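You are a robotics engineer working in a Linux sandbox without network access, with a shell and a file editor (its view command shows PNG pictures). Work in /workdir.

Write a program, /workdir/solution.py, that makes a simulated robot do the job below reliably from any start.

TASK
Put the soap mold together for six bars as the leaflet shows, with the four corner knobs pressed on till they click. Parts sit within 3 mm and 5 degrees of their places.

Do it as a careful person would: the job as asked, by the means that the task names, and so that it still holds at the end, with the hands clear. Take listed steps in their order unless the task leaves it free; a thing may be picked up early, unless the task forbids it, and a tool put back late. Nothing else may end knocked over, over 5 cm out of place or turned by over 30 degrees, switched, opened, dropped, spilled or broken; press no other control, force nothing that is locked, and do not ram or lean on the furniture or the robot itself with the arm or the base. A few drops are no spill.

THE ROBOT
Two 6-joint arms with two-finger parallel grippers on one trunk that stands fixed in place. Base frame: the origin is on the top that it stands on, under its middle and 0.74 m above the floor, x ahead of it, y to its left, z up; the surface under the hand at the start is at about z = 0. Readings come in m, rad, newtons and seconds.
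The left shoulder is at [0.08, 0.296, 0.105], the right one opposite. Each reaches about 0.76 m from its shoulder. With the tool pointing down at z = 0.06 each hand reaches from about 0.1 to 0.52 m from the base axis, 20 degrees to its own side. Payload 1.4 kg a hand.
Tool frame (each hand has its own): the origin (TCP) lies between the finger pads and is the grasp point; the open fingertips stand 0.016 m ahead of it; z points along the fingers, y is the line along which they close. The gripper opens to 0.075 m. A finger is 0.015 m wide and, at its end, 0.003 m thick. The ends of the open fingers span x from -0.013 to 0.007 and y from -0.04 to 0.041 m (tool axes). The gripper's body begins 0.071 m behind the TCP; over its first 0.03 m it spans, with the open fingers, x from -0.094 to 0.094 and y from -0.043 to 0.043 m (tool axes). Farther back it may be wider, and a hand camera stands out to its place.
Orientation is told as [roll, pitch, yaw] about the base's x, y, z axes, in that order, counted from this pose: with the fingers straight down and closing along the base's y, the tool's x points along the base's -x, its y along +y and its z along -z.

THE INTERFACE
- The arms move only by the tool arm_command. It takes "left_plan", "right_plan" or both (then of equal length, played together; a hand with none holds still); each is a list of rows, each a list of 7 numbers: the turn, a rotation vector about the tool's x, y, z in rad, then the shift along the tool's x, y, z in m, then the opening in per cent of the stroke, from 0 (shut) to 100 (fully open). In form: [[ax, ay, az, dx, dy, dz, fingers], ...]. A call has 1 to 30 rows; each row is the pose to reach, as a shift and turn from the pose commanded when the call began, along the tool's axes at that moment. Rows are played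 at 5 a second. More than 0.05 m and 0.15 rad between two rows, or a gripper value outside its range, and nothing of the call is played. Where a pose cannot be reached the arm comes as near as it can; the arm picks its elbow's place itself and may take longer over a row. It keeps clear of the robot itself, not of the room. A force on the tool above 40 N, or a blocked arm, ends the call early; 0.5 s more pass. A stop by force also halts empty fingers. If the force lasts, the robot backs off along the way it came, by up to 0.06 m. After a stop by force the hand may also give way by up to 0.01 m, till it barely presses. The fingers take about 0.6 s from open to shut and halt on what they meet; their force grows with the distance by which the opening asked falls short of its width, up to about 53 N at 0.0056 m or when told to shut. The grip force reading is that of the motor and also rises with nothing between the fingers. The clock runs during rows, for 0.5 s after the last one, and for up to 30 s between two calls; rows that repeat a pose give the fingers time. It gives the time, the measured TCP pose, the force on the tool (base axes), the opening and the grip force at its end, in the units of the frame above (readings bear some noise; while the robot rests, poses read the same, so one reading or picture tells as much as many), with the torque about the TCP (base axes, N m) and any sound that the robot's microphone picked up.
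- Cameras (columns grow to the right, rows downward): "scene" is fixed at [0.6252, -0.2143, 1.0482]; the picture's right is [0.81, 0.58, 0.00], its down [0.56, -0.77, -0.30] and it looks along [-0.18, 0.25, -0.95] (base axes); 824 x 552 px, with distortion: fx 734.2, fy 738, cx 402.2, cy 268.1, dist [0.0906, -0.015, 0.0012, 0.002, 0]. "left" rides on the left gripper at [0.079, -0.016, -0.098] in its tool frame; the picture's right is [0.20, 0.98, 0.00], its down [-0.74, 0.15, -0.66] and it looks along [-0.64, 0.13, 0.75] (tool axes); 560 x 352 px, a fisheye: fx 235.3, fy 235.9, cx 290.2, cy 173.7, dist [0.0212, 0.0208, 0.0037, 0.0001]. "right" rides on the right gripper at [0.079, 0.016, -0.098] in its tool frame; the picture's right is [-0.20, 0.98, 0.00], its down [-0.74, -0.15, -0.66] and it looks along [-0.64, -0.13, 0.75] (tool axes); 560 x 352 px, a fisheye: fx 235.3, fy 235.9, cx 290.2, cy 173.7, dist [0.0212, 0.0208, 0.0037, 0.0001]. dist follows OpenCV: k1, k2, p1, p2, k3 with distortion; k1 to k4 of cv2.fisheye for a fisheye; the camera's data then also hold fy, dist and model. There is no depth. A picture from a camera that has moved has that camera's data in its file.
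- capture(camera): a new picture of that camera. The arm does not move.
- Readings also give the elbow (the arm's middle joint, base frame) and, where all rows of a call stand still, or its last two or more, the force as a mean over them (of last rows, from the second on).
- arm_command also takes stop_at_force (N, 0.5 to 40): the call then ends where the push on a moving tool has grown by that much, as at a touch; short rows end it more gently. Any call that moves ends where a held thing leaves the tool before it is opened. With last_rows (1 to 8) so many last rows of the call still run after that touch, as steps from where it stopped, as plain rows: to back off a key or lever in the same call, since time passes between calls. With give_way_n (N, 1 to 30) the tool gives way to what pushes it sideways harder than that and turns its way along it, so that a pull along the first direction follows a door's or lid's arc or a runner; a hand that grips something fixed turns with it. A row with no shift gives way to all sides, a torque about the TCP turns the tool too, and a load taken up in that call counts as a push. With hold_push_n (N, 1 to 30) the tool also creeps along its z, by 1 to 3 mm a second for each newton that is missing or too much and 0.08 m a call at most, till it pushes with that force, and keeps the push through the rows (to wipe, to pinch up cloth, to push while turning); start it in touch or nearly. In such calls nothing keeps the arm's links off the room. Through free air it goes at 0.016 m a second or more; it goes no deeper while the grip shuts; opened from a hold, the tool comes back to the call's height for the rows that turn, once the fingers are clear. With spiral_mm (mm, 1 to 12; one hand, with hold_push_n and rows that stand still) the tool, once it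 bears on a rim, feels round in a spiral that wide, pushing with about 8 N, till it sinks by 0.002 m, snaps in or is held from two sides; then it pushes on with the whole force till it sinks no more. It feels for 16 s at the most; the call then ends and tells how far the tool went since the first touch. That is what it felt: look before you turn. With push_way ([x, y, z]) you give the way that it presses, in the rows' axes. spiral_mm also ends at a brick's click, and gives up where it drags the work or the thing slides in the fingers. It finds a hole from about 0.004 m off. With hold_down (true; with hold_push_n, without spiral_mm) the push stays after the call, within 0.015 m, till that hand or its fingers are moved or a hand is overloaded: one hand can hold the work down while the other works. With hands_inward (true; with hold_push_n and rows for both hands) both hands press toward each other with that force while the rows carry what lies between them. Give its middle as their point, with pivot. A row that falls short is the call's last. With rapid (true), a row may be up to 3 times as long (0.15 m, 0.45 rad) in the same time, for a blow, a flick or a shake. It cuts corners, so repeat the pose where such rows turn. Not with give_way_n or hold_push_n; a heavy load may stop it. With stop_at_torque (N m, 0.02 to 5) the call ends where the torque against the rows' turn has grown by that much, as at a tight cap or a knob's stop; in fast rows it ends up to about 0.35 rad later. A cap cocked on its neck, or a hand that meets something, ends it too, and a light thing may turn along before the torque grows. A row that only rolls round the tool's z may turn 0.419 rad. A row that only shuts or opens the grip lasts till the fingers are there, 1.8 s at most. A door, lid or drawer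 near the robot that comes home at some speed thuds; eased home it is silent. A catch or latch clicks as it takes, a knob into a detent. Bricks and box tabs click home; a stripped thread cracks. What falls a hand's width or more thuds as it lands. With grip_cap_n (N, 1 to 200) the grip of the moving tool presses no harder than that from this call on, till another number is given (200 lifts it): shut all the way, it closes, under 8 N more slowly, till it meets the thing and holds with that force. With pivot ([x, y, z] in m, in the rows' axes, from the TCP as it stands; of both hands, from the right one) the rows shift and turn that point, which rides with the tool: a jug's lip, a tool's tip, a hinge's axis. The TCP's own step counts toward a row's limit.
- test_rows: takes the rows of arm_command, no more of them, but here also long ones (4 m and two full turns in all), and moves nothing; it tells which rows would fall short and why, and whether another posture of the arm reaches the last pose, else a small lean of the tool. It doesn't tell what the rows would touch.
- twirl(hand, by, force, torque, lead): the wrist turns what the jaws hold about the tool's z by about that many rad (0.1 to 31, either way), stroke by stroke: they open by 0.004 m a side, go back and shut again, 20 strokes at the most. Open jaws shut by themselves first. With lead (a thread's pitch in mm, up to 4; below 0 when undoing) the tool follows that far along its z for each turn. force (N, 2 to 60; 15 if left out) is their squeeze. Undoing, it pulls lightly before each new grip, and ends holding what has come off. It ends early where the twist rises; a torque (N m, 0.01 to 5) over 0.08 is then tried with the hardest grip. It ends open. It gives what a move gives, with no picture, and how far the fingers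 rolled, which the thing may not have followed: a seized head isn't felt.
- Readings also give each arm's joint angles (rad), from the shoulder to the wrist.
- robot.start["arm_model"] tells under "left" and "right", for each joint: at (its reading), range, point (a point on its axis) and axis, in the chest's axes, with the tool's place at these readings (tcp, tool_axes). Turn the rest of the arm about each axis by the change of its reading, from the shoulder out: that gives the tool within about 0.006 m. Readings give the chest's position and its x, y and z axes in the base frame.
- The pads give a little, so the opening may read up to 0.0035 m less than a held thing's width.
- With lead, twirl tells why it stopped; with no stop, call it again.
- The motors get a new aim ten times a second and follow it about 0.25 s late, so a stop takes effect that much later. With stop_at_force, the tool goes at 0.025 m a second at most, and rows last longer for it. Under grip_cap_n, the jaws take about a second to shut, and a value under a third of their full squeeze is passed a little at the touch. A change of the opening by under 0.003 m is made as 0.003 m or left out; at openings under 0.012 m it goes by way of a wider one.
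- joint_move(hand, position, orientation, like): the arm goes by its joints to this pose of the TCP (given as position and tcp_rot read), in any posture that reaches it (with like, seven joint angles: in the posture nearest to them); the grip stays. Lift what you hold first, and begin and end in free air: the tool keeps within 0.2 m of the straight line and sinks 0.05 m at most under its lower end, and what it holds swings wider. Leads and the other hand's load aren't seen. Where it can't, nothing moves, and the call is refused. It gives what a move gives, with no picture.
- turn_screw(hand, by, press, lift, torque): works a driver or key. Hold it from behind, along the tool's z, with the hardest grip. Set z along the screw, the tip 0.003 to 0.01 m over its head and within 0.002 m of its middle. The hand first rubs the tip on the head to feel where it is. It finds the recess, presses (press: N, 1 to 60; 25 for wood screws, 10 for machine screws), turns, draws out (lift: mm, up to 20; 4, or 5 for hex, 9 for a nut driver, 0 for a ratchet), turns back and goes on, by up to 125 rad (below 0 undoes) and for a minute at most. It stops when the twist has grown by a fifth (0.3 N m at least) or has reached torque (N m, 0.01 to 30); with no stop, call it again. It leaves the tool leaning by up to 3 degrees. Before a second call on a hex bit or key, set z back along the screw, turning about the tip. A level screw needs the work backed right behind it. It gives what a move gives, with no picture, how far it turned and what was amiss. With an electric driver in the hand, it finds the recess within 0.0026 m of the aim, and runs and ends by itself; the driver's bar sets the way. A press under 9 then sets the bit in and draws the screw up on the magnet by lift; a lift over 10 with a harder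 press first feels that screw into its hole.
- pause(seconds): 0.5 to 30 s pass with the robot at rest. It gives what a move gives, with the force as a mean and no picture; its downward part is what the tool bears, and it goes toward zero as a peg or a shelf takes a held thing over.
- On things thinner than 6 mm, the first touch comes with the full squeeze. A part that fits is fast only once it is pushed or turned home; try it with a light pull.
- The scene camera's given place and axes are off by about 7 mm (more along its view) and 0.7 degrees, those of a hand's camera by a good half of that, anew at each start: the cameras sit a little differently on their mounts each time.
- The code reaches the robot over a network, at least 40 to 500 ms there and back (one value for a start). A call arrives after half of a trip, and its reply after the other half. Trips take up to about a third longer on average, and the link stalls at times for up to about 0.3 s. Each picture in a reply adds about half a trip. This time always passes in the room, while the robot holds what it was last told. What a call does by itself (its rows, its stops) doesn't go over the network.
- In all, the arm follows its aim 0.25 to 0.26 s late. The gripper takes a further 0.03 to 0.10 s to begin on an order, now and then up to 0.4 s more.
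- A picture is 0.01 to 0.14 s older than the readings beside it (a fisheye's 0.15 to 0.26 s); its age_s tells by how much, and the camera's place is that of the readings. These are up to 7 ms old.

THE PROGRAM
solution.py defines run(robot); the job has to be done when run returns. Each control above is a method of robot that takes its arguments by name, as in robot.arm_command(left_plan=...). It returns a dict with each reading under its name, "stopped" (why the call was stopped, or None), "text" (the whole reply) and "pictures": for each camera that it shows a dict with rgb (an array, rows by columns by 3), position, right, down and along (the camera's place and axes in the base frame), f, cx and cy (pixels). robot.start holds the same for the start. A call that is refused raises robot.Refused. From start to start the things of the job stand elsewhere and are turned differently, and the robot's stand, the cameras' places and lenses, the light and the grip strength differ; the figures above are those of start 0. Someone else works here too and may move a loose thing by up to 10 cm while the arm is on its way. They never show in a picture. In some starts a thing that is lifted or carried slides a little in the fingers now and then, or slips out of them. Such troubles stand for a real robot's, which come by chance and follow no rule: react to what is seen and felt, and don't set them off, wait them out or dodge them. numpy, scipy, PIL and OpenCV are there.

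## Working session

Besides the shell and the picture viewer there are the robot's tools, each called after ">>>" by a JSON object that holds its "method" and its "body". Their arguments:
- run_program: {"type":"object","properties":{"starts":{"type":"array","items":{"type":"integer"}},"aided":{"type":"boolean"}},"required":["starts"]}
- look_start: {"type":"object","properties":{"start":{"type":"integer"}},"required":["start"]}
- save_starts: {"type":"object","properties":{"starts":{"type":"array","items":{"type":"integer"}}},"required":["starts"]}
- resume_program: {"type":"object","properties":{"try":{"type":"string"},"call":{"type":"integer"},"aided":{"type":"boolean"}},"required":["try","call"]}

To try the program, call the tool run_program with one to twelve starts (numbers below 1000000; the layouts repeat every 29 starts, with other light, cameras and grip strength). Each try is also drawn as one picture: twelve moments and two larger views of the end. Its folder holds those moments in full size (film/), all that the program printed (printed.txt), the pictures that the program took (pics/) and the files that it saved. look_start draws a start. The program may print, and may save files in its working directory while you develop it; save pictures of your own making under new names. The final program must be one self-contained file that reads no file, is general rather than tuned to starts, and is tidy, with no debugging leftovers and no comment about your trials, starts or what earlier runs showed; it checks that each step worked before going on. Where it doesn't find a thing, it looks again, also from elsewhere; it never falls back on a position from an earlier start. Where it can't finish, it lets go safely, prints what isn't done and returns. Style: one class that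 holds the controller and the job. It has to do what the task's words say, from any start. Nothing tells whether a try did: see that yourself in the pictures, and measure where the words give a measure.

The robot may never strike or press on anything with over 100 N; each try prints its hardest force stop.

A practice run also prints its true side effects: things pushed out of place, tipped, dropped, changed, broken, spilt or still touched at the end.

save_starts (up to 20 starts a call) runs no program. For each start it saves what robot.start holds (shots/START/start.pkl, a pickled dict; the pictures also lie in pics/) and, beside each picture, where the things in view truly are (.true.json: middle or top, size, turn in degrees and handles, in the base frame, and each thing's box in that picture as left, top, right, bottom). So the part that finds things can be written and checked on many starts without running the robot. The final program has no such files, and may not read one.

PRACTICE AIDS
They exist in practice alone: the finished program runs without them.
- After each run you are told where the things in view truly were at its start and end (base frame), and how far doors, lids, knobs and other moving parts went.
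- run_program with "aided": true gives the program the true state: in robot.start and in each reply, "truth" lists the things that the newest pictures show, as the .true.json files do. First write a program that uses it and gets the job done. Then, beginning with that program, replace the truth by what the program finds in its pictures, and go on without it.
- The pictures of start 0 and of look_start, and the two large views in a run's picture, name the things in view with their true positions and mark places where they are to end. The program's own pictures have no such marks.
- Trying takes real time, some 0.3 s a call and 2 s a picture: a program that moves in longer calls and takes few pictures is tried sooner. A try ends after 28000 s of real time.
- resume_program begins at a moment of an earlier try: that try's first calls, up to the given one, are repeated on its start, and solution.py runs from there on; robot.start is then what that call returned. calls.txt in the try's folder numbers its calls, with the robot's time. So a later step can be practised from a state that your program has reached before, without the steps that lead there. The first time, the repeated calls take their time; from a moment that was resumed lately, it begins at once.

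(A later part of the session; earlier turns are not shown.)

```bash
cd /workdir && cat src/b_see.py
```

```text
# ---------------------------------------------------------------- the robot and its job

OPEN = 0.075
CELL = 0.005
FLAT = (0.05, 0.05)


class MoldAssembler:
    """Sees, moves and does the job. Frames are named: the hands, their cameras and the things."""

    def __init__(self, robot):
        self.robot, self.reading = robot, robot.start
        self.random = np.random.default_rng(0)
        self.state, self.cov, self.frames = np.zeros(0), np.zeros((0, 0)), {}
        self.joints, self.offsets, self.plays, self.seen_from = {}, {}, {}, {}
        self.command, self.opening, self.widths, self.trim, self.homes, self.adrift = {}, {}, {}, {}, {}, set()
        self.barred, self.tried, self.spotted_from, self.heard = {hand: [] for hand in SIDE}, [], None, ''
        self.board_home, self.unchecked, self.orderly, self.tows, self.setbacks = None, None, None, 0, 0
        shots = robot.start['pictures']
        self.add('scene', None, camera_pose(shots['scene']), spread(0.6, (6, 6, 12)))
        for hand in SIDE:
            self.joints[hand] = self.seen_from[hand] = joints_for(hand, self.read_pose(hand))
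            self.offsets[hand], self.plays[hand] = self.allot(np.full(6, 2.2 * DEG)), self.allot(PLAY)
            self.add(hand, None, EYE, TOOL_PLAY)
            self.add(hand + ' camera', hand, inv(self.read_pose(hand)) @ camera_pose(shots[hand]),
                     spread(0.4, (2.5, 2.5, 4)))

    # ------------------------------------------------------------ what is known

    def allot(self, sigmas):
        """Adds unknowns to the filter and returns where they are."""
        start = len(self.state)
        self.state = np.r_[self.state, 0 * sigmas]
        self.cov = np.pad(self.cov, (0, len(sigmas)))
        self.cov[start:, start:] = np.diag(sigmas ** 2)
        return slice(start, len(self.state))

    def add(self, name, parent, pose, sigmas, shape=None):
        """Puts a frame at a pose in its parent, forgetting where it was."""
        if name not in self.frames:
            self.frames[name] = Data(slot=self.allot(sigmas), shape=shape)
        frame = self.frames[name]
        frame.parent, frame.rest, frame.shape = parent, pose, shape or frame.shape
        self.state[frame.slot] = self.cov[frame.slot] = self.cov[:, frame.slot] = 0
        self.doubt(name, sigmas)

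    def doubt(self, name, sigmas, axes=EYE):
        """Makes a frame's pose less sure: about its own axes, and along them or some others that are given in it."""
        slot, root = self.frames[name].slot, np.diag(sigmas)
        root[3:] = axes[:3, :3] @ root[3:]
        self.cov[slot, slot] += root @ root.T

    def fade(self, slot, sigmas, keep):
        """Lets an error that comes and goes be forgotten in part."""
        self.state[slot] *= keep
        self.cov[slot] *= keep
        self.cov[:, slot] *= keep
        self.cov[slot, slot] += np.diag(sigmas ** 2) * (1 - keep ** 2)

    def bias(self, hand):
        return self.state[self.offsets[hand]] + self.state[self.plays[hand]]

    def pose(self, name, within=None):
        return self.locate(name)[0] if within is None else inv(self.locate(within)[0]) @ self.locate(name)[0]

    def locate(self, name):
        """A frame's true pose, and the twist about the origin that each unknown gives it."""
        if name is None:
            return EYE, np.zeros((6, len(self.state)))
        frame = self.frames[name]
        pose, twists = self.locate(frame.parent)
        if name in SIDE:
            links = arm_frames(name, self.joints[name] + self.bias(name))
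            pose, axes = links[6], links[range(6), :3, AXES]
            screws = np.c_[axes, np.cross(links[:6, :3, 3], axes)]
            twists[:, self.offsets[name]] = twists[:, self.plays[name]] = screws.T
        pose = pose @ frame.rest @ from_vector(self.state[frame.slot])
        own = twists[:, frame.slot]
        own[:3, :3] = own[3:, 3:] = pose[:3, :3]
        own[3:, :3] = np.cross(pose[:3, 3], pose[:3, :3].T).T
        return pose, twists

    def things(self):
        return [name for name, frame in self.frames.items() if frame.shape and len(frame.shape.boxes)]

    def on(self, parent):
        return [name for name in self.things() if self.frames[name].parent == parent]

    def read_pose(self, hand):
        pose = shift(*self.reading[hand + '_position'])
        pose[:3, :3] = Rotation.from_euler('xyz', self.reading[hand + '_tcp_rot']).as_matrix()
        return pose @ DOWN

    def gap(self, hand):
        return self.reading[hand + '_finger_gap']

    # ------------------------------------------------------------ matching pictures

    def snap(self, camera):
        if camera in SIDE:
            keep = np.exp(-0.03 - norm(self.joints[camera] - self.seen_from[camera]) / 0.5)
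            self.fade(self.plays[camera], PLAY, keep)
            self.fade(self.frames[camera].slot, TOOL_PLAY, keep)
            self.seen_from[camera] = self.joints[camera]
        shot = self.robot.capture(camera=camera)['pictures'][camera]
        return develop(camera + ' camera' if camera in SIDE else camera, shot)

    def concealed(self, camera, points, owner=None):
        """Which points the things or the arms hide from a camera."""
        eye = self.pose(camera)[None, :3, 3]
        covers = [(name, self.frames[name].shape.boxes, 0.2 * MM) for name in self.things()
                  if name != owner or self.frames[name].shape.kind == 'solid']
        balls = [(np.linspace(start, end, 12), np.full(12, radius)) for start, end, radius in BODY[:1]]
        for hand in SIDE:
            joints = self.joints[hand] + self.bias(hand)
            middles, radii = arm_balls(hand, joints, self.gap(hand))
            balls.append((carry(arm_frames(hand, joints)[1], mesh([0], [0], [0, 0.065])), [0.05, 0.04]))
            if self.frames[camera].parent == hand:
                covers.append((hand, gripper_boxes(self.gap(hand) + 2 * MM), -1.5 * MM))
                middles, radii = middles[-6:], radii[-6:]
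            balls.append((middles, radii))
        gone = eclipsed(points, eye, *map(np.concatenate, zip(*balls)))
        for name, boxes, skin in covers:
            back = inv(self.pose(name))
            gone[~gone] = hidden(carry(back, points[~gone]), carry(back, eye)[0], boxes, skin)
        return gone

    def outline(self, picture, name):
        """Edge points of a thing that should show in the picture, some pixels apart, with their steps."""
        shape, view = self.frames[name].shape, self.pose(name, picture.camera)
        points, steps = knob_outline(inv(view)[:3, 3]) if shape is KNOB else (shape.points, shape.steps)
        pixels = project(picture, carry(view, points))
        pitch = norm(project(picture, carry(view, points + steps)) - pixels, axis=1)
        spacing = 1.5 if shape is KNOB else 4
        keep = in_view(picture, pixels) & (np.arange(len(points)) * 0.618034 % 1 < pitch / spacing)
        if len(shape.boxes):
            keep[keep] = ~self.concealed(picture.camera, carry(self.pose(name), points[keep]), name)
        return points[keep], steps[keep]

    def imaged(self, picture, name, points, steps):
        """Where edge points fall in the picture, their normals there, and how the unknowns move them in space."""
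        (pose, twists), (camera, camera_twists) = self.locate(name), self.locate(picture.camera)
        view = inv(camera) @ pose
        seen = carry(view, points)
        pixels = project(picture, seen)
        normals = (project(picture, carry(view, points + 0.1 * steps)) - pixels)[:, ::-1] * [-1, 1]
        twists = twists - camera_twists
        turns = camera[:3, :3].T @ twists[:3]
        moves = camera[:3, :3].T @ (twists[3:] + np.cross(twists[:3].T, camera[:3, 3]).T)
        return Data(seen=seen, pixels=pixels, normals=normals / (norm(normals, axis=1)[:, None] + 1e-12),
                    twists=np.r_[turns, moves])

    def guesses(self, picture, names):
        """States that lay the outlines near edges, evolved from all that the present doubt allows."""
        values, vectors = np.linalg.eigh(self.cov)
        root = vectors * np.sqrt(np.maximum(values, 0))
        seen, normals, motion = [], [], []
        for name in names:
            points, steps = self.outline(picture, name)
            some = self.random.permutation(len(points))[:max(60, 360 // len(names))]
            edge = self.imaged(picture, name, points[some], steps[some])
            twists = (edge.twists @ root).T
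            seen.append(edge.seen)
            normals.append(edge.normals)
            motion.append(np.cross(twists[:, None, :3], edge.seen) + twists[:, None, 3:])
        seen, normals, motion = np.concatenate(seen), np.concatenate(normals), np.concatenate(motion, 1)
        if len(seen) < 20:
            return []
        swing = (motion / norm(seen, axis=1)[:, None]).reshape(len(root), -1) * picture.lens['f'] / np.sqrt(len(seen))
        squares, basis = np.linalg.eigh(swing @ swing.T)
        if squares.max() < 1.5 ** 2:
            return []
        basis, sizes = basis[:, squares > 0.25], np.sqrt(squares[squares > 0.25])
        motion = np.float32(basis.T @ motion.reshape(len(root), -1))
        crowd = 1.3 * self.random.standard_normal((1500, len(sizes)))
        for grade in np.round(np.linspace(np.clip(np.log(sizes.max() / 3.75) / np.log(1.5), 0, 4), 0, 3)):
            for _ in range(4):
                pixels = project(picture, np.float32(seen) + (np.float32(crowd) @ motion).reshape(len(crowd), -1, 3))
                merit = 120 * edge_odds(picture, 1.5 ** (grade + 1), pixels, normals).mean(1) - (crowd ** 2).sum(1) / 2
                best = crowd[np.argsort(-merit)[:90]]
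                a, b, c = best[self.random.integers(len(best), size=(3, 400))]
                crowd = np.r_[best, a + 0.5 * (b - c)]
        distinct = []
        for one in best:
            if all(norm((one - other) * sizes) > 3 for other in distinct):
                distinct.append(one)
        return [self.state + root @ basis @ one for one in distinct[:3]]

    def refine(self, picture, names, start):
        """Pulls the outlines onto the picture's edges from a state. Leaves the filter as it was."""
        prior, self.state = self.state, start
        unit = np.eye(len(prior))
        for turn, reach in enumerate((4, 3, 3, 2, 2, 2)):
            if turn in (0, 3):
                outlines = {name: self.outline(picture, name) for name in names}
            fit = Data(information={}, quality={}, counts={}, score=0)
            pull = 0 * prior
            for name, (points, steps) in outlines.items():
                fit.counts[name], fit.quality[name] = len(points), 0
                if len(points) < 8:
                    continue
                edge = self.imaged(picture, name, points, steps)
                miss, clear = nearest_edges(picture, edge.pixels, edge.normals, reach)
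                slopes = np.stack([((project(picture, edge.seen + step) - edge.pixels) * edge.normals).sum(1) / 1e-5
                                   for step in 1e-5 * np.eye(3)], 1)
                slopes = np.c_[np.cross(edge.seen, slopes), slopes]
                weighted = slopes.T * clear / (1 + (miss / (0.35 * reach)) ** 2) / (0.5 * reach) ** 2
                fit.information[name] = edge.twists.T @ (weighted @ slopes) @ edge.twists
                pull += edge.twists.T @ (weighted @ miss)
                hits = np.sqrt(clear) * np.exp(-miss ** 2 / 1.6)
                fit.quality[name] = hits.mean()
                fit.score += 0.5 * (hits - 0.35).sum()
            information = sum(fit.information.values(), 0 * unit)
            gain = np.linalg.solve(information @ self.cov + unit, pull + information @ (self.state - prior))
            self.state = prior + self.cov @ gain
        fit.state, self.state = self.state, prior
        fit.score -= gain @ self.cov @ gain / 2
        return fit

    def match(self, picture, names):
        starts = [self.state] + self.guesses(picture, names)
        return max((self.refine(picture, names, start) for start in starts), key=lambda fit: fit.score)

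    def learn(self, picture, names, fit=None):
        """Matches things in a picture, learns from those that fit and returns their names."""
        fit = fit or self.match(picture, names)
        good = [name for name in names if fit.quality[name] > GOOD_FIT]
        if good and any(name not in good for name in fit.information):
            fit = self.refine(picture, good, fit.state)
        if good:
            information = sum(fit.information.values(), 0 * self.cov)
            cov = np.linalg.solve(self.cov @ information + np.eye(len(self.state)), self.cov)
            self.state, self.cov = fit.state, (cov + cov.T) / 2
        return good

    # ------------------------------------------------------------ searching the table

    def overhead(self, picture, cell=CELL):
        """Returns the table's grid and a function that lays a colour cue, as seen at some height, onto it."""
        grid = np.stack(np.meshgrid(np.arange(-0.1, 1.1, cell), np.arange(-0.5, 0.8, cell), indexing='ij'), -1)
        view = inv(self.pose(picture.camera))

        def lay(image, height):
            pixels = project(picture, carry(view, np.dstack([grid, np.full(grid.shape[:2], height)])))
            return sample(image, pixels), in_view(picture, pixels)

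        colours, seen = lay(picture.smooth, 0)
        colours = colours[seen & (abs(grid - [0.45, 0]) < [0.35, 0.3]).all(2)]
        tint = colours[:, 0] / (colours[:, 2] + 1)
        cues = colour_cues(picture.smooth, np.median(colours[tint < np.percentile(tint, 60)], 0))
        return grid, lambda cue, height: np.multiply(*lay(np.float32(cues[cue]), height))

    def candidates(self, picture, name, near=None):
        """The likeliest poses of a flat-standing thing, by its colours."""
        grid, lay = self.overhead(picture)
        layers = {key: lay(*key) for key in {patch[:2] for patch in PATTERNS[name]}}
        span = np.arange(-50, 51) * CELL
        best, best_yaw = np.full(grid.shape[:2], -9.), np.zeros(grid.shape[:2])
        for yaw in np.arange(0, 180 if name == 'base' else 360, 5) * DEG:
            u = np.add.outer(span * np.cos(yaw), span * np.sin(yaw))
            v = np.add.outer(-span * np.sin(yaw), span * np.cos(yaw))
            kernels = dict.fromkeys(layers, 0)
            for cue, height, x, y, half_x, half_y, weight in PATTERNS[name]:
                patch = (abs(u - x) < half_x) & (abs(v - y) < half_y)
                kernels[cue, height] += weight * patch / patch.sum()
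            votes = sum(cv2.filter2D(layers[key], -1, np.float32(kernels[key]), borderType=cv2.BORDER_CONSTANT)
                        for key in layers)
            if name == 'leaflet':
                towards = self.pose(picture.camera)[:2, 3] - grid
                votes[towards @ [np.sin(yaw), -np.cos(yaw)] < 0.5 * norm(towards, axis=2)] = -9
            best, best_yaw = np.maximum(best, votes), np.where(votes > best, yaw, best_yaw)
        if near is not None:
            best[norm(grid - near, axis=2) > 0.2] = -9
        poses = []
        for _ in range(6 if name == 'leaflet' else 3):
            cell = np.unravel_index(best.argmax(), best.shape)
            poses.append(planar(*grid[cell], best_yaw[cell]))
            best[norm(grid - grid[cell], axis=2) < 0.03] = -9
        return poses

    def find(self, picture, name):
        """Searches a picture for the base, a board or the leaflet. Tells whether it is there."""
        before = self.pose(name) if name in self.things() else None
        poses = self.candidates(picture, name, None if before is None else before[:2, 3])
        loose = spread((1, 0.3, 4), (30, 25, 3)) if name == 'leaflet' else spread(FLAT + (4,), (6, 6, 0.2))
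        if before is None:
            self.add(name, None, EYE, loose, SHAPES[name])
            for index, (kind, stand) in enumerate(STANDS.get(name, ())):
                self.add(f'{kind} {index}', name, stand, IN_CLIPS, PLATES[kind])
        elif name != 'leaflet':
            period = np.pi if name == 'base' else np.pi / 2
            poses = [planar(*pose[:2, 3], yaw_of(before) + wrap(yaw_of(pose) - yaw_of(before), period))
                     for pose in poses]
        if before is None and name in STANDS:
            poses = [pose @ spin(Z, turn) for pose in poses for turn in (0, np.pi)]
        names, trials = self.family(name), []
        for pose in poses + ([] if before is None else [before]):
            self.add(name, None, pose, loose)
            trials.append((self.match(picture, names).score, pose))
        self.add(name, None, max(trials, key=lambda trial: trial[0])[1], loose)
        fit = self.match(picture, names)
        if fit.quality[name] > SURE_FIT:
            return bool(self.learn(picture, names, fit))
        if before is None:
            for part in names:
                self.frames[part].shape = None
        else:
            self.add(name, None, before, loose)
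        return False

    def dark_spots(self, picture):
        """Where a picture shows spots of a knob's size that are darker than all around, the likeliest first."""
        cell, height = 2 * MM, 0.016
        grid, lay = self.overhead(picture, cell)
        dark, votes = lay('dark', height), 0
        for angle in np.arange(16) * np.pi / 8:
            steps = np.outer([6 * MM, 10 * MM, 13 * MM, 22 * MM], [np.cos(angle), np.sin(angle)]) / cell
            *inside, outside = (np.roll(dark, step, (0, 1)) for step in np.int32(steps.round()))
            contrast = (np.max(inside, 0) + np.mean(inside, 0)) / 2 - outside
            votes = votes + np.interp(contrast, (-0.2, 0, 0.3, 0.8), (-0.45, 0, 0.7, 1)) / 16
        votes = cv2.blur(votes, (3, 3)) - cv2.blur(lay('green', height) + lay('wood', height) ** 4 / 2, (9, 9))
        peaks = (votes == cv2.dilate(votes, np.ones((15, 15)))) & (votes > 0.45)
        places = np.c_[grid[peaks], np.full(peaks.sum(), height)]
        strayed = distance_to(SHAPES['short board'].boxes[:1], carry(inv(self.pose('short board')), places))
        merits = votes[peaks] - 0.7 * np.clip(strayed - 0.03, 0, 0.5)
        rays, tries = self.pose(picture.camera)[:3, 3] - places, self.tries_at(places)
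        outside = np.min([distance_to_rod(places, start, end) - radius for start, end, radius in BODY], 0) > -3 * MM
        likely = ((merits > 0.45) & (tries <= self.setbacks) & (rays[:, Z] > 0.45 * norm(rays, axis=1)) & outside
                  & (self.room_at(places) > 0) & ~self.concealed(picture.camera, places))
        return places[likely][np.argsort((0.1 * tries - merits)[likely])]

    def tries_at(self, places):
        """How often the hands have gone for a knob at some places in vain."""
        return (norm(places[..., None, :2] - np.reshape(self.tried, (-1, 2)), axis=-1) < 0.02).sum(-1)

    def spot_knobs(self, picture):
        """Notes, roughly, where the loose knobs are."""
        names = [name for name in KNOBS if name not in self.frames or self.frames[name].parent is None]
        for name in self.waiting('knob'):
            if name in names:
                self.frames[name].shape = None
        places = []
        for place in self.dark_spots(picture):
            if all(norm((place - other)[:2]) > 0.02 for other in places):
                places.append(place)
        for name, place in zip(names, places):
            self.add(name, None, shift(*place), spread(0, 4), KNOB)
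        self.spotted_from = self.pose(picture.camera)[:3, 3]

    def knob_rests(self, place):
        """How a knob that was spotted at a place may lie: flat, on its side or leaning on a board's edge."""
        eye, rests = self.spotted_from, []
        board = min((self.pose(name) for name in STANDS), key=lambda pose: norm(pose[:3, 3] - place))
        local = carry(inv(board), place[None])[0, :2]
        beyond = abs(local) - SHAPES['short board'].boxes[0, 1, :2]
        for floor, possible in ((0, beyond.max() > 0), (BOARD_TOP, beyond.max() < 0.012)):
            if possible:
                rests += [(floor, 0, 0, (0.3, 0.3))] + [(floor, yaw, 88 * DEG, (8, 2)) for yaw in HEADINGS[:12:2]]
        for axis in (X, Y):
            if -0.008 < beyond[axis] < 0.025 and beyond.max() < 0.025:
                outward = yaw_of(board) + axis * np.pi / 2 + np.pi * (local[axis] < 0)
                rests.append((0, outward, 32 * DEG, (4, 5)))
        for floor, yaw, tilt, doubt in rests:
            middle = eye + (place - eye) * (floor + knob_height(tilt) - eye[Z]) / (place - eye)[Z]
            yield shift(*middle) @ spin(Z, yaw) @ spin(Y, tilt), spread(doubt + (0,), 0)

    def hole_shows(self, picture, name):
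        """Whether the face of a knob that is turned to the camera has the hole in its middle."""
        view = self.pose(name, picture.camera)
        radii, angles = np.meshgrid(np.array([1, 2, 3, 8, 10, 12]) * MM, HEADINGS)
        face = np.sign(inv(view)[Z, 3]) * KNOB_HALF
        points = np.dstack([radii * np.cos(angles), radii * np.sin(angles), 0 * radii + face])
        light = sample(picture.smooth, project(picture, carry(view, points))).mean(2)
        log('     face', round(np.percentile(light[:, :3], 30) / np.median(light[:, 3:]), 2), np.median(light[:, 3:]), (inv(view)[:3, 3] / norm(view[:3, 3])).round(2))
        return np.percentile(light[:, :3], 30) < 0.75 * np.median(light[:, 3:])

    def looks_black(self, picture, name):
        """Whether the picture is dark within a knob's outline."""
        inside, light = mesh(*[(-7 * MM, 0, 7 * MM)] * 2, (-4 * MM, 0, 4 * MM)), picture.smooth.max(2)
        pixels = project(picture, carry(self.pose(name, picture.camera), inside))
        log('     black', round(np.percentile(sample(light, pixels[None]), 80) / np.percentile(light, 75), 2))
        return np.percentile(sample(light, pixels[None]), 80) < 0.6 * np.percentile(light, 75)

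    def make_out(self, picture, name):
        """Finds how a loose knob lies from a hand's picture. Tells whether there is one."""
        def suppose(pose, sigmas):
            self.add(name, None, pose, sigmas)
            self.doubt(name, spread(0, (doubt, doubt, 0.5)), inv(pose))

        trials, place, doubt = [], self.pose(name)[:3, 3], 4 if self.spotted_from[Z] > SHELF else 12
        for rest in self.knob_rests(place):
            suppose(*rest)
            trials.append((self.match(picture, [name]).score, rest))
        log('     rests', ' '.join(f'{np.arccos(rest[0][2, 2]) / DEG:.0f}/{rest[0][2, 3] / MM:.0f}:{score:.0f}' for score, rest in trials))
        score, rest = max(trials, key=lambda trial: trial[0])
        suppose(*rest)
        return score > 4 and bool(self.learn(picture, [name])) and self.looks_black(picture, name)

    # ------------------------------------------------------------ searching for a plate that got away

    def lose(self, name):
        """Forgets all about a part but where it was last."""
        self.add(name, None, self.pose(name), spread(0, 0))
        self.frames[name].shape = self.unchecked = None

    def unexplained(self, picture, wanted=True):
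        """A copy of a picture in which only edges count that belong to no known thing."""
        free = np.ones(picture.size[::-1], np.uint8)
        hand = self.frames[picture.camera].parent
        for name in self.things() + [f'{hand} fingers'] * bool(hand):
            edge = self.imaged(picture, name, *self.outline(picture, name))
            dashes = edge.pixels[:, None] + edge.normals[:, None, ::-1] * [[4, -4], [-4, 4]]
            cv2.polylines(free, np.int32(dashes.round()), False, 0, 3)
        return Data(**{**vars(picture), 'wanted': (free > 0) & wanted, 'gaps': None, 'odds': {}})

    def strew(self, pose, reach, count):
        """Random poses in which a plate may have come to rest round a pose, most of them flat or upright."""
        wild, normal = self.random.random(count), self.random.standard_normal((5, count))
        yaw = yaw_of(pose) + self.random.choice([0, np.pi], count) + 2 * normal[0] * wild * self.random.random(count)
        roll = self.random.choice([-np.pi / 2, 0, np.pi / 2], count) + 0.5 * normal[1] * self.random.random(count)
        x, y = (pose @ MIDDLE)[:2, 3:] + reach * wild * normal[2:4]
        poses = planar(x, y, yaw) @ spin(Y, 0.15 * normal[4]) @ spin(X, roll) @ inv(MIDDLE)
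        lowest = carry(poses, mesh([-0.05, 0.05], [0], [0, WIDTH]))[..., Z].min(1)
        return shift(z=self.random.choice([3, 3, 12, 24, 40, 75], count) * MM - lowest) @ poses

    def hunt(self, shape, pictures, poses):
        """Varies many poses of a plate till they fit the pictures. Returns the fittest, the best first."""
        def merits(poses):
            lowest = carry(poses, mesh([-shape.half, shape.half], [0], [0, WIDTH]))[..., Z].min(1)
            return 10 * np.minimum(lowest + 3 * MM, 0) - lowest + sum(
                plate_support(picture, shape, inv(self.pose(picture.camera)) @ poses, blur * coarse)
                for picture, coarse in zip(pictures, (1, 1.5)))

        for blur, keep, rounds in ((5, 800, 6), (3.4, 250, 12), (2.2, 100, 14)):
            poses = poses[np.argsort(-piecewise(merits, poses))[:keep]]
            for _ in range(rounds):
                tries = np.repeat(poses, 7, 0)
                sizes = self.random.random((len(tries), 1)) * (self.random.random((len(tries), 7)) < 0.6)
                steps = self.random.normal(0, np.r_[spread((7, 3, 3), 1.8), 0.007] * blur * sizes)
                steps[::7] = 0
                tries = self.along_sight(tries, steps[:, 6]) @ MIDDLE @ from_vector(steps[:, :6]) @ inv(MIDDLE)
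                poses = tries[7 * np.arange(keep) + piecewise(merits, tries).reshape(keep, 7).argmax(1)]
        return poses[np.argsort(-merits(poses))]

    def along_sight(self, poses, shares):
        """Poses moved away from the scene camera by shares of their distance."""
        return shift(*shares * (poses[:, :3, 3] - self.pose('scene')[:3, 3]).T) @ poses

    def levelled(self, name, pose):
        """A plate's pose made quite flat or upright on what is under it, and how much that leaves in doubt."""
        roll = np.round(np.arctan2(pose[Z, Y], pose[Z, Z]) / (np.pi / 2)) * np.pi / 2
        flat, (x, y, _) = abs(np.sin(roll)) > 0.5, (pose @ MIDDLE)[:3, 3]
        floor = max(z for z in (0, BOARD_TOP, FLOOR) if z == 0 or self.room_at(np.array([[x, y, z - MM]]), [name]) < 0)
        height = floor + (PLATES[name[:-2]].thickness if flat else WIDTH) / 2
        return (planar(x, y, yaw_of(pose), height) @ spin(X, roll) @ inv(MIDDLE),
                spread((0.5, 3, 0.5), (5, 0.5, 5)) if flat else spread((0.5, 0.5, 3), (5, 5, 0.5)))

    def settle(self, picture, name, poses):
        """Puts a plate where it best fits a picture: at one of the poses, in its clips, or in or over a seat."""
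        shape, (board, stand), distinct = PLATES[name[:-2]], clips_of(name), []
        for pose in poses:
            points = carry(pose, shape.inside)
            room = self.room_at(points, [name]).min()
            if len(distinct) < 6 and room > -2.5 * MM and min(room, points[:, Z].min()) < 0.025 and all(
                    abs(carry(other @ HALF_TURNS, shape.inside) - points).max((1, 2)).min() > 0.012
                    for other in distinct):
                distinct.append(pose)
        rests = [(0, pose, spread(3, 3)) for pose in distinct] + [(5, self.pose(board) @ stand, SLIPPED)]
        rests += [(5, *self.levelled(name, pose)) for pose in distinct[:4]]
        for seat in self.free_seats(name[:-2]):
            seat = self.pose('base') @ seat
            rests += [(5, seat, spread(1, 1)), (0, seat @ shift(z=0.02), np.hypot(SLID, spread(2, 2)))]
        trials = []
        for favour, *rest in rests:
            self.add(name, None, *rest, shape)
            fit = self.match(picture, [name])
            trials.append((favour + fit.score - 0.1 * fit.counts[name] - 8 * (rest[0][Z, Z] < -0.7), rest))
        self.add(name, None, *max(trials, key=lambda trial: trial[0])[1])
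        return self.match(picture, [name])
```

```bash
cd /workdir && cat src/c_move.py
```

```text
    def family(self, name):
        return [part for part in [name] + self.on(name) if part in self.things() and part not in KNOBS]

    def in_sight(self, picture, groups):
        return [name for group in groups for name in self.family(group) if len(self.outline(picture, name)[0]) >= 25]

    def learn_around(self, picture, groups):
        names = self.in_sight(picture, groups)
        if names:
            self.learn(picture, names)

    def check_grip(self, picture, name):
        """Finds how a held part sits in the fingers: as it did, or after a small or a large slide."""
        cov, trials = self.cov, []
        order = [0, 2, 1, 3, 5, 4] if by_edges(self.pose(self.frames[name].parent, name)) else range(6)
        for sigmas, handicap in ((IN_HAND, 0), (SLIPPED, 5), (SLID, 7)):
            self.cov = cov.copy()
            self.doubt(name, sigmas[order])
            fit = self.match(picture, [name])
            trials.append((fit.score - handicap, self.cov, fit))
        if max(trial[0] for trial in trials) > trials[0][0]: log('     slip', [round(trial[0], 1) for trial in trials], (max(trials, key=lambda trial: trial[0])[2].state[self.frames[name].slot] / spread(1, 1)).round(1))
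        _, self.cov, fit = max(trials, key=lambda trial: trial[0])
        if not self.learn(picture, [name], fit):
            raise RuntimeError(f'the {name} is not in the fingers as expected')

    def look(self, hand, target, wide=False):
        """Takes a picture with a hand's camera and matches what the hand holds, a thing and its neighbours."""
        def named(groups):
            return list(dict.fromkeys([target] + self.in_sight(picture, groups)))

        picture, group = self.snap(hand), self.frames[target].parent or target
        for name in self.in_sight(picture, self.on(hand)):
            self.check_grip(picture, name)
        names = named([group, 'base', *STANDS] if wide else [group])
        for name in names:
            self.doubt(name, CREEP)
        fit = self.match(picture, names)
        if fit.quality[target] < GOOD_FIT:
            self.doubt(group, spread(FLAT + (4,), (12, 12, 0)))
            self.doubt(target, 2 * IN_CLIPS)
            self.fade(self.plays[hand], 2 * PLAY, 0.5)
            names = named([group, 'base', *STANDS])
            fit = self.match(picture, names)
        if fit.quality[target] < GOOD_FIT:
            if target[:-2] in PLATES and group not in SIDE:
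                self.lose(target)
            raise RuntimeError(f'the {target} is not where it was expected')
        self.learn(picture, names, fit)
        return picture

    def survey(self):
        """Parks both arms and finds the things again: in the scene picture, else from the hands."""
        for hand in SIDE:
            self.park(hand)
        picture, plates = self.snap('scene'), [name for name in self.frames if name[:-2] in PLATES]
        for name in set(plates) & set(self.on(None)):
            self.lose(name)
        for name in [name for name in SHAPES if not self.refind(picture, name)]:
            if not any(self.find(view, name) for view in self.lookouts()):
                raise RuntimeError(f'the {name} cannot be found')
        if all(self.frames[name].parent in SHAPES for name in plates):
            self.orderly = picture
        self.spot_knobs(picture)
        for name in [name for name in plates if not self.frames[name].shape]:
            self.find_plate(picture, name)

    def refind(self, picture, name):
        if name in self.things():
            self.doubt(name, spread(FLAT + (1,), (3, 3, 0)))
            for part in self.on(name) if name in STANDS else ():
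                self.doubt(part, spread((1.5, 0, 0.3), (4, 0.5, 0)))
            fit = self.match(picture, self.family(name))
            if fit.quality[name] > 0.65:
                return bool(self.learn(picture, self.family(name), fit))
        return self.find(picture, name)

    def views_of(self, place, distance, gap):
        """The hands and tool poses, with merits, that look at a place from a distance or else from farther."""
        headings, tilts = mesh(HEADINGS, np.arange(-35, 56, 5) * DEG).T
        tools, views = backed(pinching(place, headings, tilts), distance), []
        for hand in [hand for hand in SIDE if not self.on(hand)]:
            joints = joints_for(hand, tools)
            merits = np.minimum(self.ease(hand, tools), 8 * self.clearance(hand, joints, gap).clip(-1, 0.03))
            views += [(merit - 0.02 * abs(turn) - 0.05 * abs(tilt - 20 * DEG), hand, tool)
                      for merit, turn, tilt, tool in zip(merits, joints[:, 5], tilts, tools) if merit > 0]
        return views if views or distance > 0.15 else self.views_of(place, distance + 0.055, gap)

    def view(self, hand, tool, gap):
        """A picture from a tool pose, with the base and the boards in it matched."""
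        self.opening[hand] = 100 * gap / OPEN
        self.travel(hand, tool)
        picture = self.snap(hand)
        self.learn_around(picture, ['base', *STANDS])
        return picture

    def find_plate(self, scene, name):
        """Searches for a lost plate where the scene has changed, then makes sure from close by how it lies."""
        shape, last = PLATES[name[:-2]], self.pose(name)
        news = self.unexplained(scene, changed(scene, self.orderly))
        poses = self.hunt(shape, [news], self.strew(last, 0.08 + 0.02 * self.setbacks, 30000))
        fit = self.settle(scene, name, poses)
        likely = self.pose(name) @ from_vector(fit.state[self.frames[name].slot])
        self.add(name, None, last, spread(0, 0))
        self.frames[name].shape = None
        for _, hand, tool in self.ranked(self.views_of((likely @ MIDDLE)[:3, 3], 0.12, OPEN))[:1]:
            picture, poses = self.view(hand, tool, OPEN), np.repeat(poses, 30, 0)
            poses = self.along_sight(poses, self.random.normal(0, 0.025, len(poses)))
            poses = np.r_[poses, self.strew(likely, 0.04, 15000)]
            fit = self.settle(picture, name, [last, *self.hunt(shape, [news, self.unexplained(picture)], poses)])
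            log('   found', name, round(fit.quality[name], 2), fit.counts[name], (likely @ MIDDLE)[:3, 3], (self.pose(name) @ MIDDLE)[:3, 3], round(np.arccos(self.pose(name)[2, 2].clip(-1, 1)) / DEG))
            if fit.quality[name] > SURE_FIT and fit.counts[name] > 30:
                self.learn(picture, [name], fit)
                self.doubt(name, spread(1.5, 1.5))
                return self.assign(name)
        self.add(name, None, last, spread(0, 0))
        self.frames[name].shape = None
        raise RuntimeError(f'the {name} cannot be found')

    def assign(self, name):
        """Counts a plate that was found in its clips or home in a seat to its board or to the mold."""
        board, stand = clips_of(name)
        homes = [('base', seat, spread(2, (3, 3, 2.5))) for seat in self.free_seats(name[:-2])]
        for (host, home, limits), turn in product(homes + [(board, stand, spread((6, 2, 4), (20, 4, 3)))], HALF_TURNS):
            off = to_vector(inv(home) @ self.pose(name, host) @ turn)
            if (abs(off) < limits).all():
                return self.add(name, host, home @ shift(off[3] * (host == board)), IN_CLIPS)

    def lookouts(self):
        """Moves the free hands over the table, place by place. Gives the scene camera's picture and the hand's."""
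        posture, headings = (PEERING, (-35, -70, 0, 35)) if 'leaflet' in self.things() else (FOLDED, (-30, 0))
        for hand, heading in product(SIDE, headings):
            joints = np.r_[SIDE[hand] * heading * DEG, posture]
            if self.on(hand) or self.clearance(hand, joints, OPEN) < 0.01:
                continue
            self.opening[hand] = 100
            self.park(OTHER[hand])
            self.travel_to_joints(hand, joints + self.bias(hand))
            yield self.snap('scene')
            picture = self.snap(hand)
            self.learn_around(picture, [name for name in SHAPES if name in self.things()])
            yield picture

    # ------------------------------------------------------------ keeping clear

    def ease(self, hand, poses):
        """How far an arm is from its limits, and from postures that it was not let into, at some true tool poses."""
        joints = joints_for(hand, poses) - self.bias(hand)
        return np.min([slack(joints)] + [2 * abs(joints - barred).max(-1) - 0.4 for barred in self.barred[hand]], 0)

    def room_at(self, points, ignore=()):
        """Distance from points to the nearest thing or foot of the robot, as far as it is under 10 cm."""
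        room = np.min([distance_to_rod(points, foot, foot + [0, 0, 0.05]) for foot in FEET], 0) - 0.055
        for name in self.things():
            if name not in ignore:
                boxes, local = self.frames[name].shape.boxes, carry(inv(self.pose(name)), points)
                gaps = distance_to(np.array([[boxes[:, 0].min(0), boxes[:, 1].max(0)]]), local)
                gaps[gaps < 0.1] = distance_to(boxes, local[gaps < 0.1])
                room = np.minimum(room, gaps)
        return room

    def room_left(self, points):
        """Distance from points to the table, the shelf over it and the walls behind the leaflet and to its right."""
        rooms = [points[..., Z], SHELF - points[..., Z]]
        if 'leaflet' in self.things():
            right, back, _, place = self.pose('leaflet')[:3].T
            rooms += [0.085 - (points - place) @ back.round(), CORNER @ abs(right.round()) - points @ right.round()]
        return np.min(rooms, 0)

    def leeway(self, hand, readings, gap, other=None):
        """How far an arm is from being stopped for the robot's body or the other arm, parked or at given readings."""
        middles, radii = arm_balls(hand, readings, gap)
        others, other_radii = arm_balls(OTHER[hand], self.homes[OTHER[hand]] if other is None else other,
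                                        self.gap(OTHER[hand]))
        margins = np.where(np.maximum.outer(radii, other_radii) > 0.03, 0.043, 0.012)
        room = (norm(middles[..., None, :] - others, axis=-1) - other_radii - margins).min(-1)
        for start, end, radius in BODY:
            room[..., :-2] = np.minimum(room, distance_to_rod(middles, start, end) - radius)[..., :-2]
        return (room - radii).min(-1)

    def clearance(self, hand, joints, gap=None, ignore=(), other=None):
        """How far an arm and its load are from everything else at each of some true joint angles."""
        gap = self.gap(hand) if gap is None else gap
        middles, radii = arm_balls(hand, joints, gap)
        tool = arm_frames(hand, joints)[..., 6, :, :]
        for name in set(self.on(hand)) - set(ignore):
            boxes = self.frames[name].shape.boxes
            (x0, y0, z0), (x1, y1, z1) = boxes[:, 0].min(0), boxes[:, 1].max(0)
            hull = np.array(list(product(np.linspace(x0, x1, 9), (y0, y1), (z0, z1))))
            middles = np.concatenate([middles, carry(tool @ self.pose(name, hand), hull)], -2)
            radii = np.r_[radii, np.zeros(len(hull))]
        room = np.minimum(self.room_at(middles, [*ignore, *self.on(hand)]), self.room_left(middles))
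        return np.minimum((room - radii).min(-1), self.leeway(hand, joints - self.bias(hand), gap, other))

    def route(self, hand, start, end):
        """A way through joint space that keeps clear: direct, over random via points, or over the best ones varied."""
        def dense(vias, step):
            corners = [start, *vias, end]
            legs = [np.linspace(a, b, int(abs((b - a) * [2, 2, 1.5, 1, 1, 1]).max() / step) + 2)
                    for a, b in zip(corners, corners[1:])]
            return np.concatenate([legs[0]] + [leg[1:] for leg in legs[1:]])

        def lacks(way, margins):
            """For each margin, how much room and slack the way lacks. Near its ends it needs less."""
            places = arm_frames(hand, way)[:, 6, :3, 3]
            near_ends = (at_ends - 2 * MM + 0.1 * norm(places[:, None] - places[[0, -1]], axis=2)).min(1)
            room = np.minimum.outer(margins, near_ends) - self.clearance(hand, way, other=other)
            return np.maximum(room, 0).sum(1) + 0.1 * np.maximum(least_slack - slack(way - self.bias(hand)), 0).sum()

        def lifted(joints, bold):
            pose = arm_frames(hand, joints)[6]
            inward = (root_of(hand) - pose[:3, 3]) * [1, 1, 0] * self.random.uniform(-0.3 * bold, 0.3)
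            pose = shift(*inward + [0, 0, self.random.uniform(0.01, 0.04 + 0.15 * bold)]) @ pose
            return joints_for(hand, pose) + np.eye(6)[0] * self.random.normal(0, 0.5 * bold)

        ends, other, best = np.array([start, end]), self.joints[OTHER[hand]], (np.inf, [])
        at_ends = self.clearance(hand, ends, other=other)
        least_slack = min(0.05, slack(ends - self.bias(hand)).min() - 0.01)
        for bold in np.linspace(0, 1, 1200):
            if bold < 0.1 or self.random.random() < 0.3:
                vias = [lifted(start, bold), lifted(end, bold)]
                vias.insert(1, np.mean(vias, 0) + bold * self.random.normal([0, -0.2, 0, 0, 0, 0], 0.4))
                vias = [via for via in vias if bold and self.random.random() < 0.6]
            else:
                vias = list(best[1])
                index = self.random.integers(len(vias) + 1)
                if len(vias) < 4 and (index == len(vias) or self.random.random() < 0.2):
                    vias.insert(index, np.average([start, *vias, end][index:index + 2], 0, self.random.random(2)))
                index = min(index, len(vias) - 1)
                vias[index] = vias[index] + self.random.normal(0, self.random.uniform(0.02, 0.25), 6)
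            margins = np.array([0.025 - 0.015 * bold, 0.025])
            lack = lacks(dense(vias, 0.24), margins) * 4
            if lack[0] == 0 or lack[1] < best[0]:
                lack = lacks(dense(vias, 0.06), margins)
            if lack[0] == 0:
                return dense(vias, 0.06)
            best = min(best, (lack[1], vias), key=lambda trial: trial[0])
        raise RuntimeError(f'the {hand} arm finds no clear way')

    # ------------------------------------------------------------ moving

    def note(self, reply):
        self.reading = reply
        self.heard += ' '.join(line for line in reply['text'].splitlines() if line.startswith('heard'))
        self.joints = {hand: joints_for(hand, self.read_pose(hand)) for hand in SIDE}

    def send(self, hand, poses, **options):
        """Commands tool poses, one a row, in the robot's own uncorrected terms."""
        for first in range(0, len(poses), 30):
            part = poses[first:first + 30]
            rows = np.c_[to_vector(inv(self.command[hand]) @ part), np.full(len(part), self.opening[hand])]
            self.note(self.robot.arm_command(**{hand + '_plan': rows.tolist()}, **options))
            self.command[hand] = part[-1]
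            stopped, refused = self.reading['stopped'], 'would meet' in self.reading['text']
            if stopped or refused or 'out of reach' in self.reading['text']:
                self.command[hand], self.trim[hand] = self.read_pose(hand), np.zeros(6)
                self.adrift.add(hand)
                if stopped or norm((self.command[hand] - part[-1])[:3, 3]) > 0.015:
                    self.barred[hand] += [joints_for(hand, poses[-1])] * refused
                    raise RuntimeError(f"the {hand} arm was stopped: {stopped or 'it cannot go there'}")

    def permitted(self, hand, goal):
        """Whether the robot would let a tool go straight to a true pose."""
        move = to_vector(inv(self.command[hand]) @ arm_frames(hand, self.aim(hand, goal))[6])
        return 'fall short' not in self.robot.test_rows(**{hand + '_plan': [[*move.tolist(), 0]]})['text']

    def synchronise(self, hand):
        """In free air, makes the commanded pose a known one, with the elbow well bent the usual way."""
        joints = self.joints[hand] + max(0.8 - self.joints[hand][2], 0) * np.array([0, -0.6, 1, -0.5, 0, 0])
        joints = np.clip(joints, LOWEST + 0.02, HIGHEST - 0.02)
        pose, (q1, q2, q3, q4, q5, q6), side = arm_frames(hand, joints)[6], joints.tolist(), -SIDE[hand]
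        self.note(self.robot.joint_move(
            hand=hand, position=pose[:3, 3].tolist(), like=[side * q1, q2, 0, q3, q4, side * q5 + np.pi / 2, side * q6],
            orientation=Rotation.from_matrix((pose @ DOWN)[:3, :3]).as_euler('xyz').tolist()))
        self.command[hand] = pose
        self.adrift.discard(hand)

    def aim(self, hand, poses):
        """The joint readings at which the tool truly has these poses."""
        return joints_for(hand, poses @ inv(from_vector(self.state[self.frames[hand].slot]))) - self.bias(hand)

    def follow(self, hand, joints, step=0.03, rest=1):
        """Commands a way of joint readings in rows of about the given length, then rests for some rows."""
        poses = np.r_[self.command[hand][None], arm_frames(hand, np.clip(joints, LOWEST, HIGHEST))[:, 6]]
        rows = []
        for start, end in zip(poses, poses[1:]):
            move = to_vector(inv(start) @ end)
            count = int(max(norm(move[:3]) / 4, norm(move[3:])) / step) + 1
            rows.extend(between(start, end, np.arange(1, count + 1) / count))
        self.send(hand, np.array(rows + rows[-1:] * rest))

    def travel_to_joints(self, hand, end):
        if hand in self.adrift:
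            self.synchronise(hand)
        way = self.route(hand, self.joints[hand] + self.bias(hand), end)
        self.trim[hand] = np.zeros(6)
        self.follow(hand, np.r_[way[2:-1:2], way[-1:]] - self.bias(hand), rest=2)

    def travel(self, hand, goal, alone=True):
        """Brings a tool to a true pose by a clear way, as a rule with the other arm parked."""
        if alone:
            self.park(OTHER[hand])
        end = self.aim(hand, goal) + self.bias(hand)
        if self.ease(hand, goal) < 0 or self.clearance(hand, end, self.opening[hand] * OPEN / 100) < -2 * MM:
            raise RuntimeError(f'the {hand} hand cannot reach its goal')
        self.travel_to_joints(hand, end)
        if norm((self.pose(hand) - goal)[:3, 3]) > 0.02:
            self.adrift.add(hand)
            raise RuntimeError(f'the {hand} hand has not arrived')

    def park(self, hand):
        if abs(self.joints[hand] - self.homes[hand]).max() > 0.1:
            self.travel_to_joints(hand, self.homes[hand] + self.bias(hand))

    def glide(self, hand, goal, step=0.008):
        """Moves a tool straight to a true pose."""
        self.follow(hand, self.aim(hand, goal[None]) + self.trim[hand], step)

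    def steer(self, hand, goal):
        """Glides to a true pose and learns what the joints' friction takes away. Returns the distance left."""
        self.glide(hand, goal)
        self.trim[hand] = np.clip(self.trim[hand] + 0.8 * (self.aim(hand, goal) - self.joints[hand]), -0.02, 0.02)
        return norm((self.pose(hand) - goal)[:3, 3])

    def relax(self, hand):
        """Commands the pose that the hand has, so that it stops pushing."""
        self.trim[hand] = np.zeros(6)
        self.follow(hand, self.joints[hand][None], 0.008)

    def rise(self, hand, height, step=0.012):
        """Moves a tool straight up, and back towards the shoulder as far as its reach demands."""
        pose = self.pose(hand)
        inward = (root_of(hand) - pose[:3, 3]) * [1, 1, 0]
        goals = shift(*(np.outer(np.linspace(0, 0.2, 21), inward) + [0, 0, height]).T) @ pose
        self.glide(hand, goals[np.argmax(self.ease(hand, goals) > min(0.05, self.ease(hand, pose)))], step)

    def set_gap(self, hand, gap):
        self.opening[hand] = 100 * gap / OPEN
        self.send(hand, np.tile(self.command[hand], (4, 1, 1)))

    def prepare(self):
        """Calibrates the hand cameras by the open fingers and folds both arms up, away from the table."""
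        for hand in SIDE:
            self.opening[hand], self.trim[hand] = 100, np.zeros(6)
            self.homes[hand] = np.r_[self.joints[hand][0], FOLDED]
            self.synchronise(hand)
            self.follow(hand, np.linspace(self.joints[hand], self.homes[hand], 10)[1:])
            self.add(hand + ' fingers', hand, EYE, spread(0, 0.1), finger_shape(hand))
            self.learn(self.snap(hand), [hand + ' fingers'])
        if self.find(self.snap('scene'), 'leaflet'):
            self.homes = {hand: self.out_of_view(hand) for hand in SIDE}

    def out_of_view(self, hand):
        """Where an arm is parked best: where it is or, if it hides less of the table there, turned outward."""
        def shadow(joints):
            return eclipsed(table, self.pose('scene')[:3, 3], *arm_balls(hand, joints, OPEN)).mean()

        table = mesh(np.arange(0.1, 0.9, 0.02), np.arange(-0.26, 0.66, 0.02), [0.12])
        table = table[self.room_left(table) > 0.1] * [1, 1, 0]
        homes = [np.r_[SIDE[hand] * turn * DEG, posture] for turn in (30, 60, 90) for posture in (FOLDED, PEERING)]
        options = [(shadow(home) + 0.04, home) for home in homes if self.clearance(hand, home) > 0.04]
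        return min(options + [(shadow(self.homes[hand]), self.homes[hand])], key=lambda option: option[0])[1]
```

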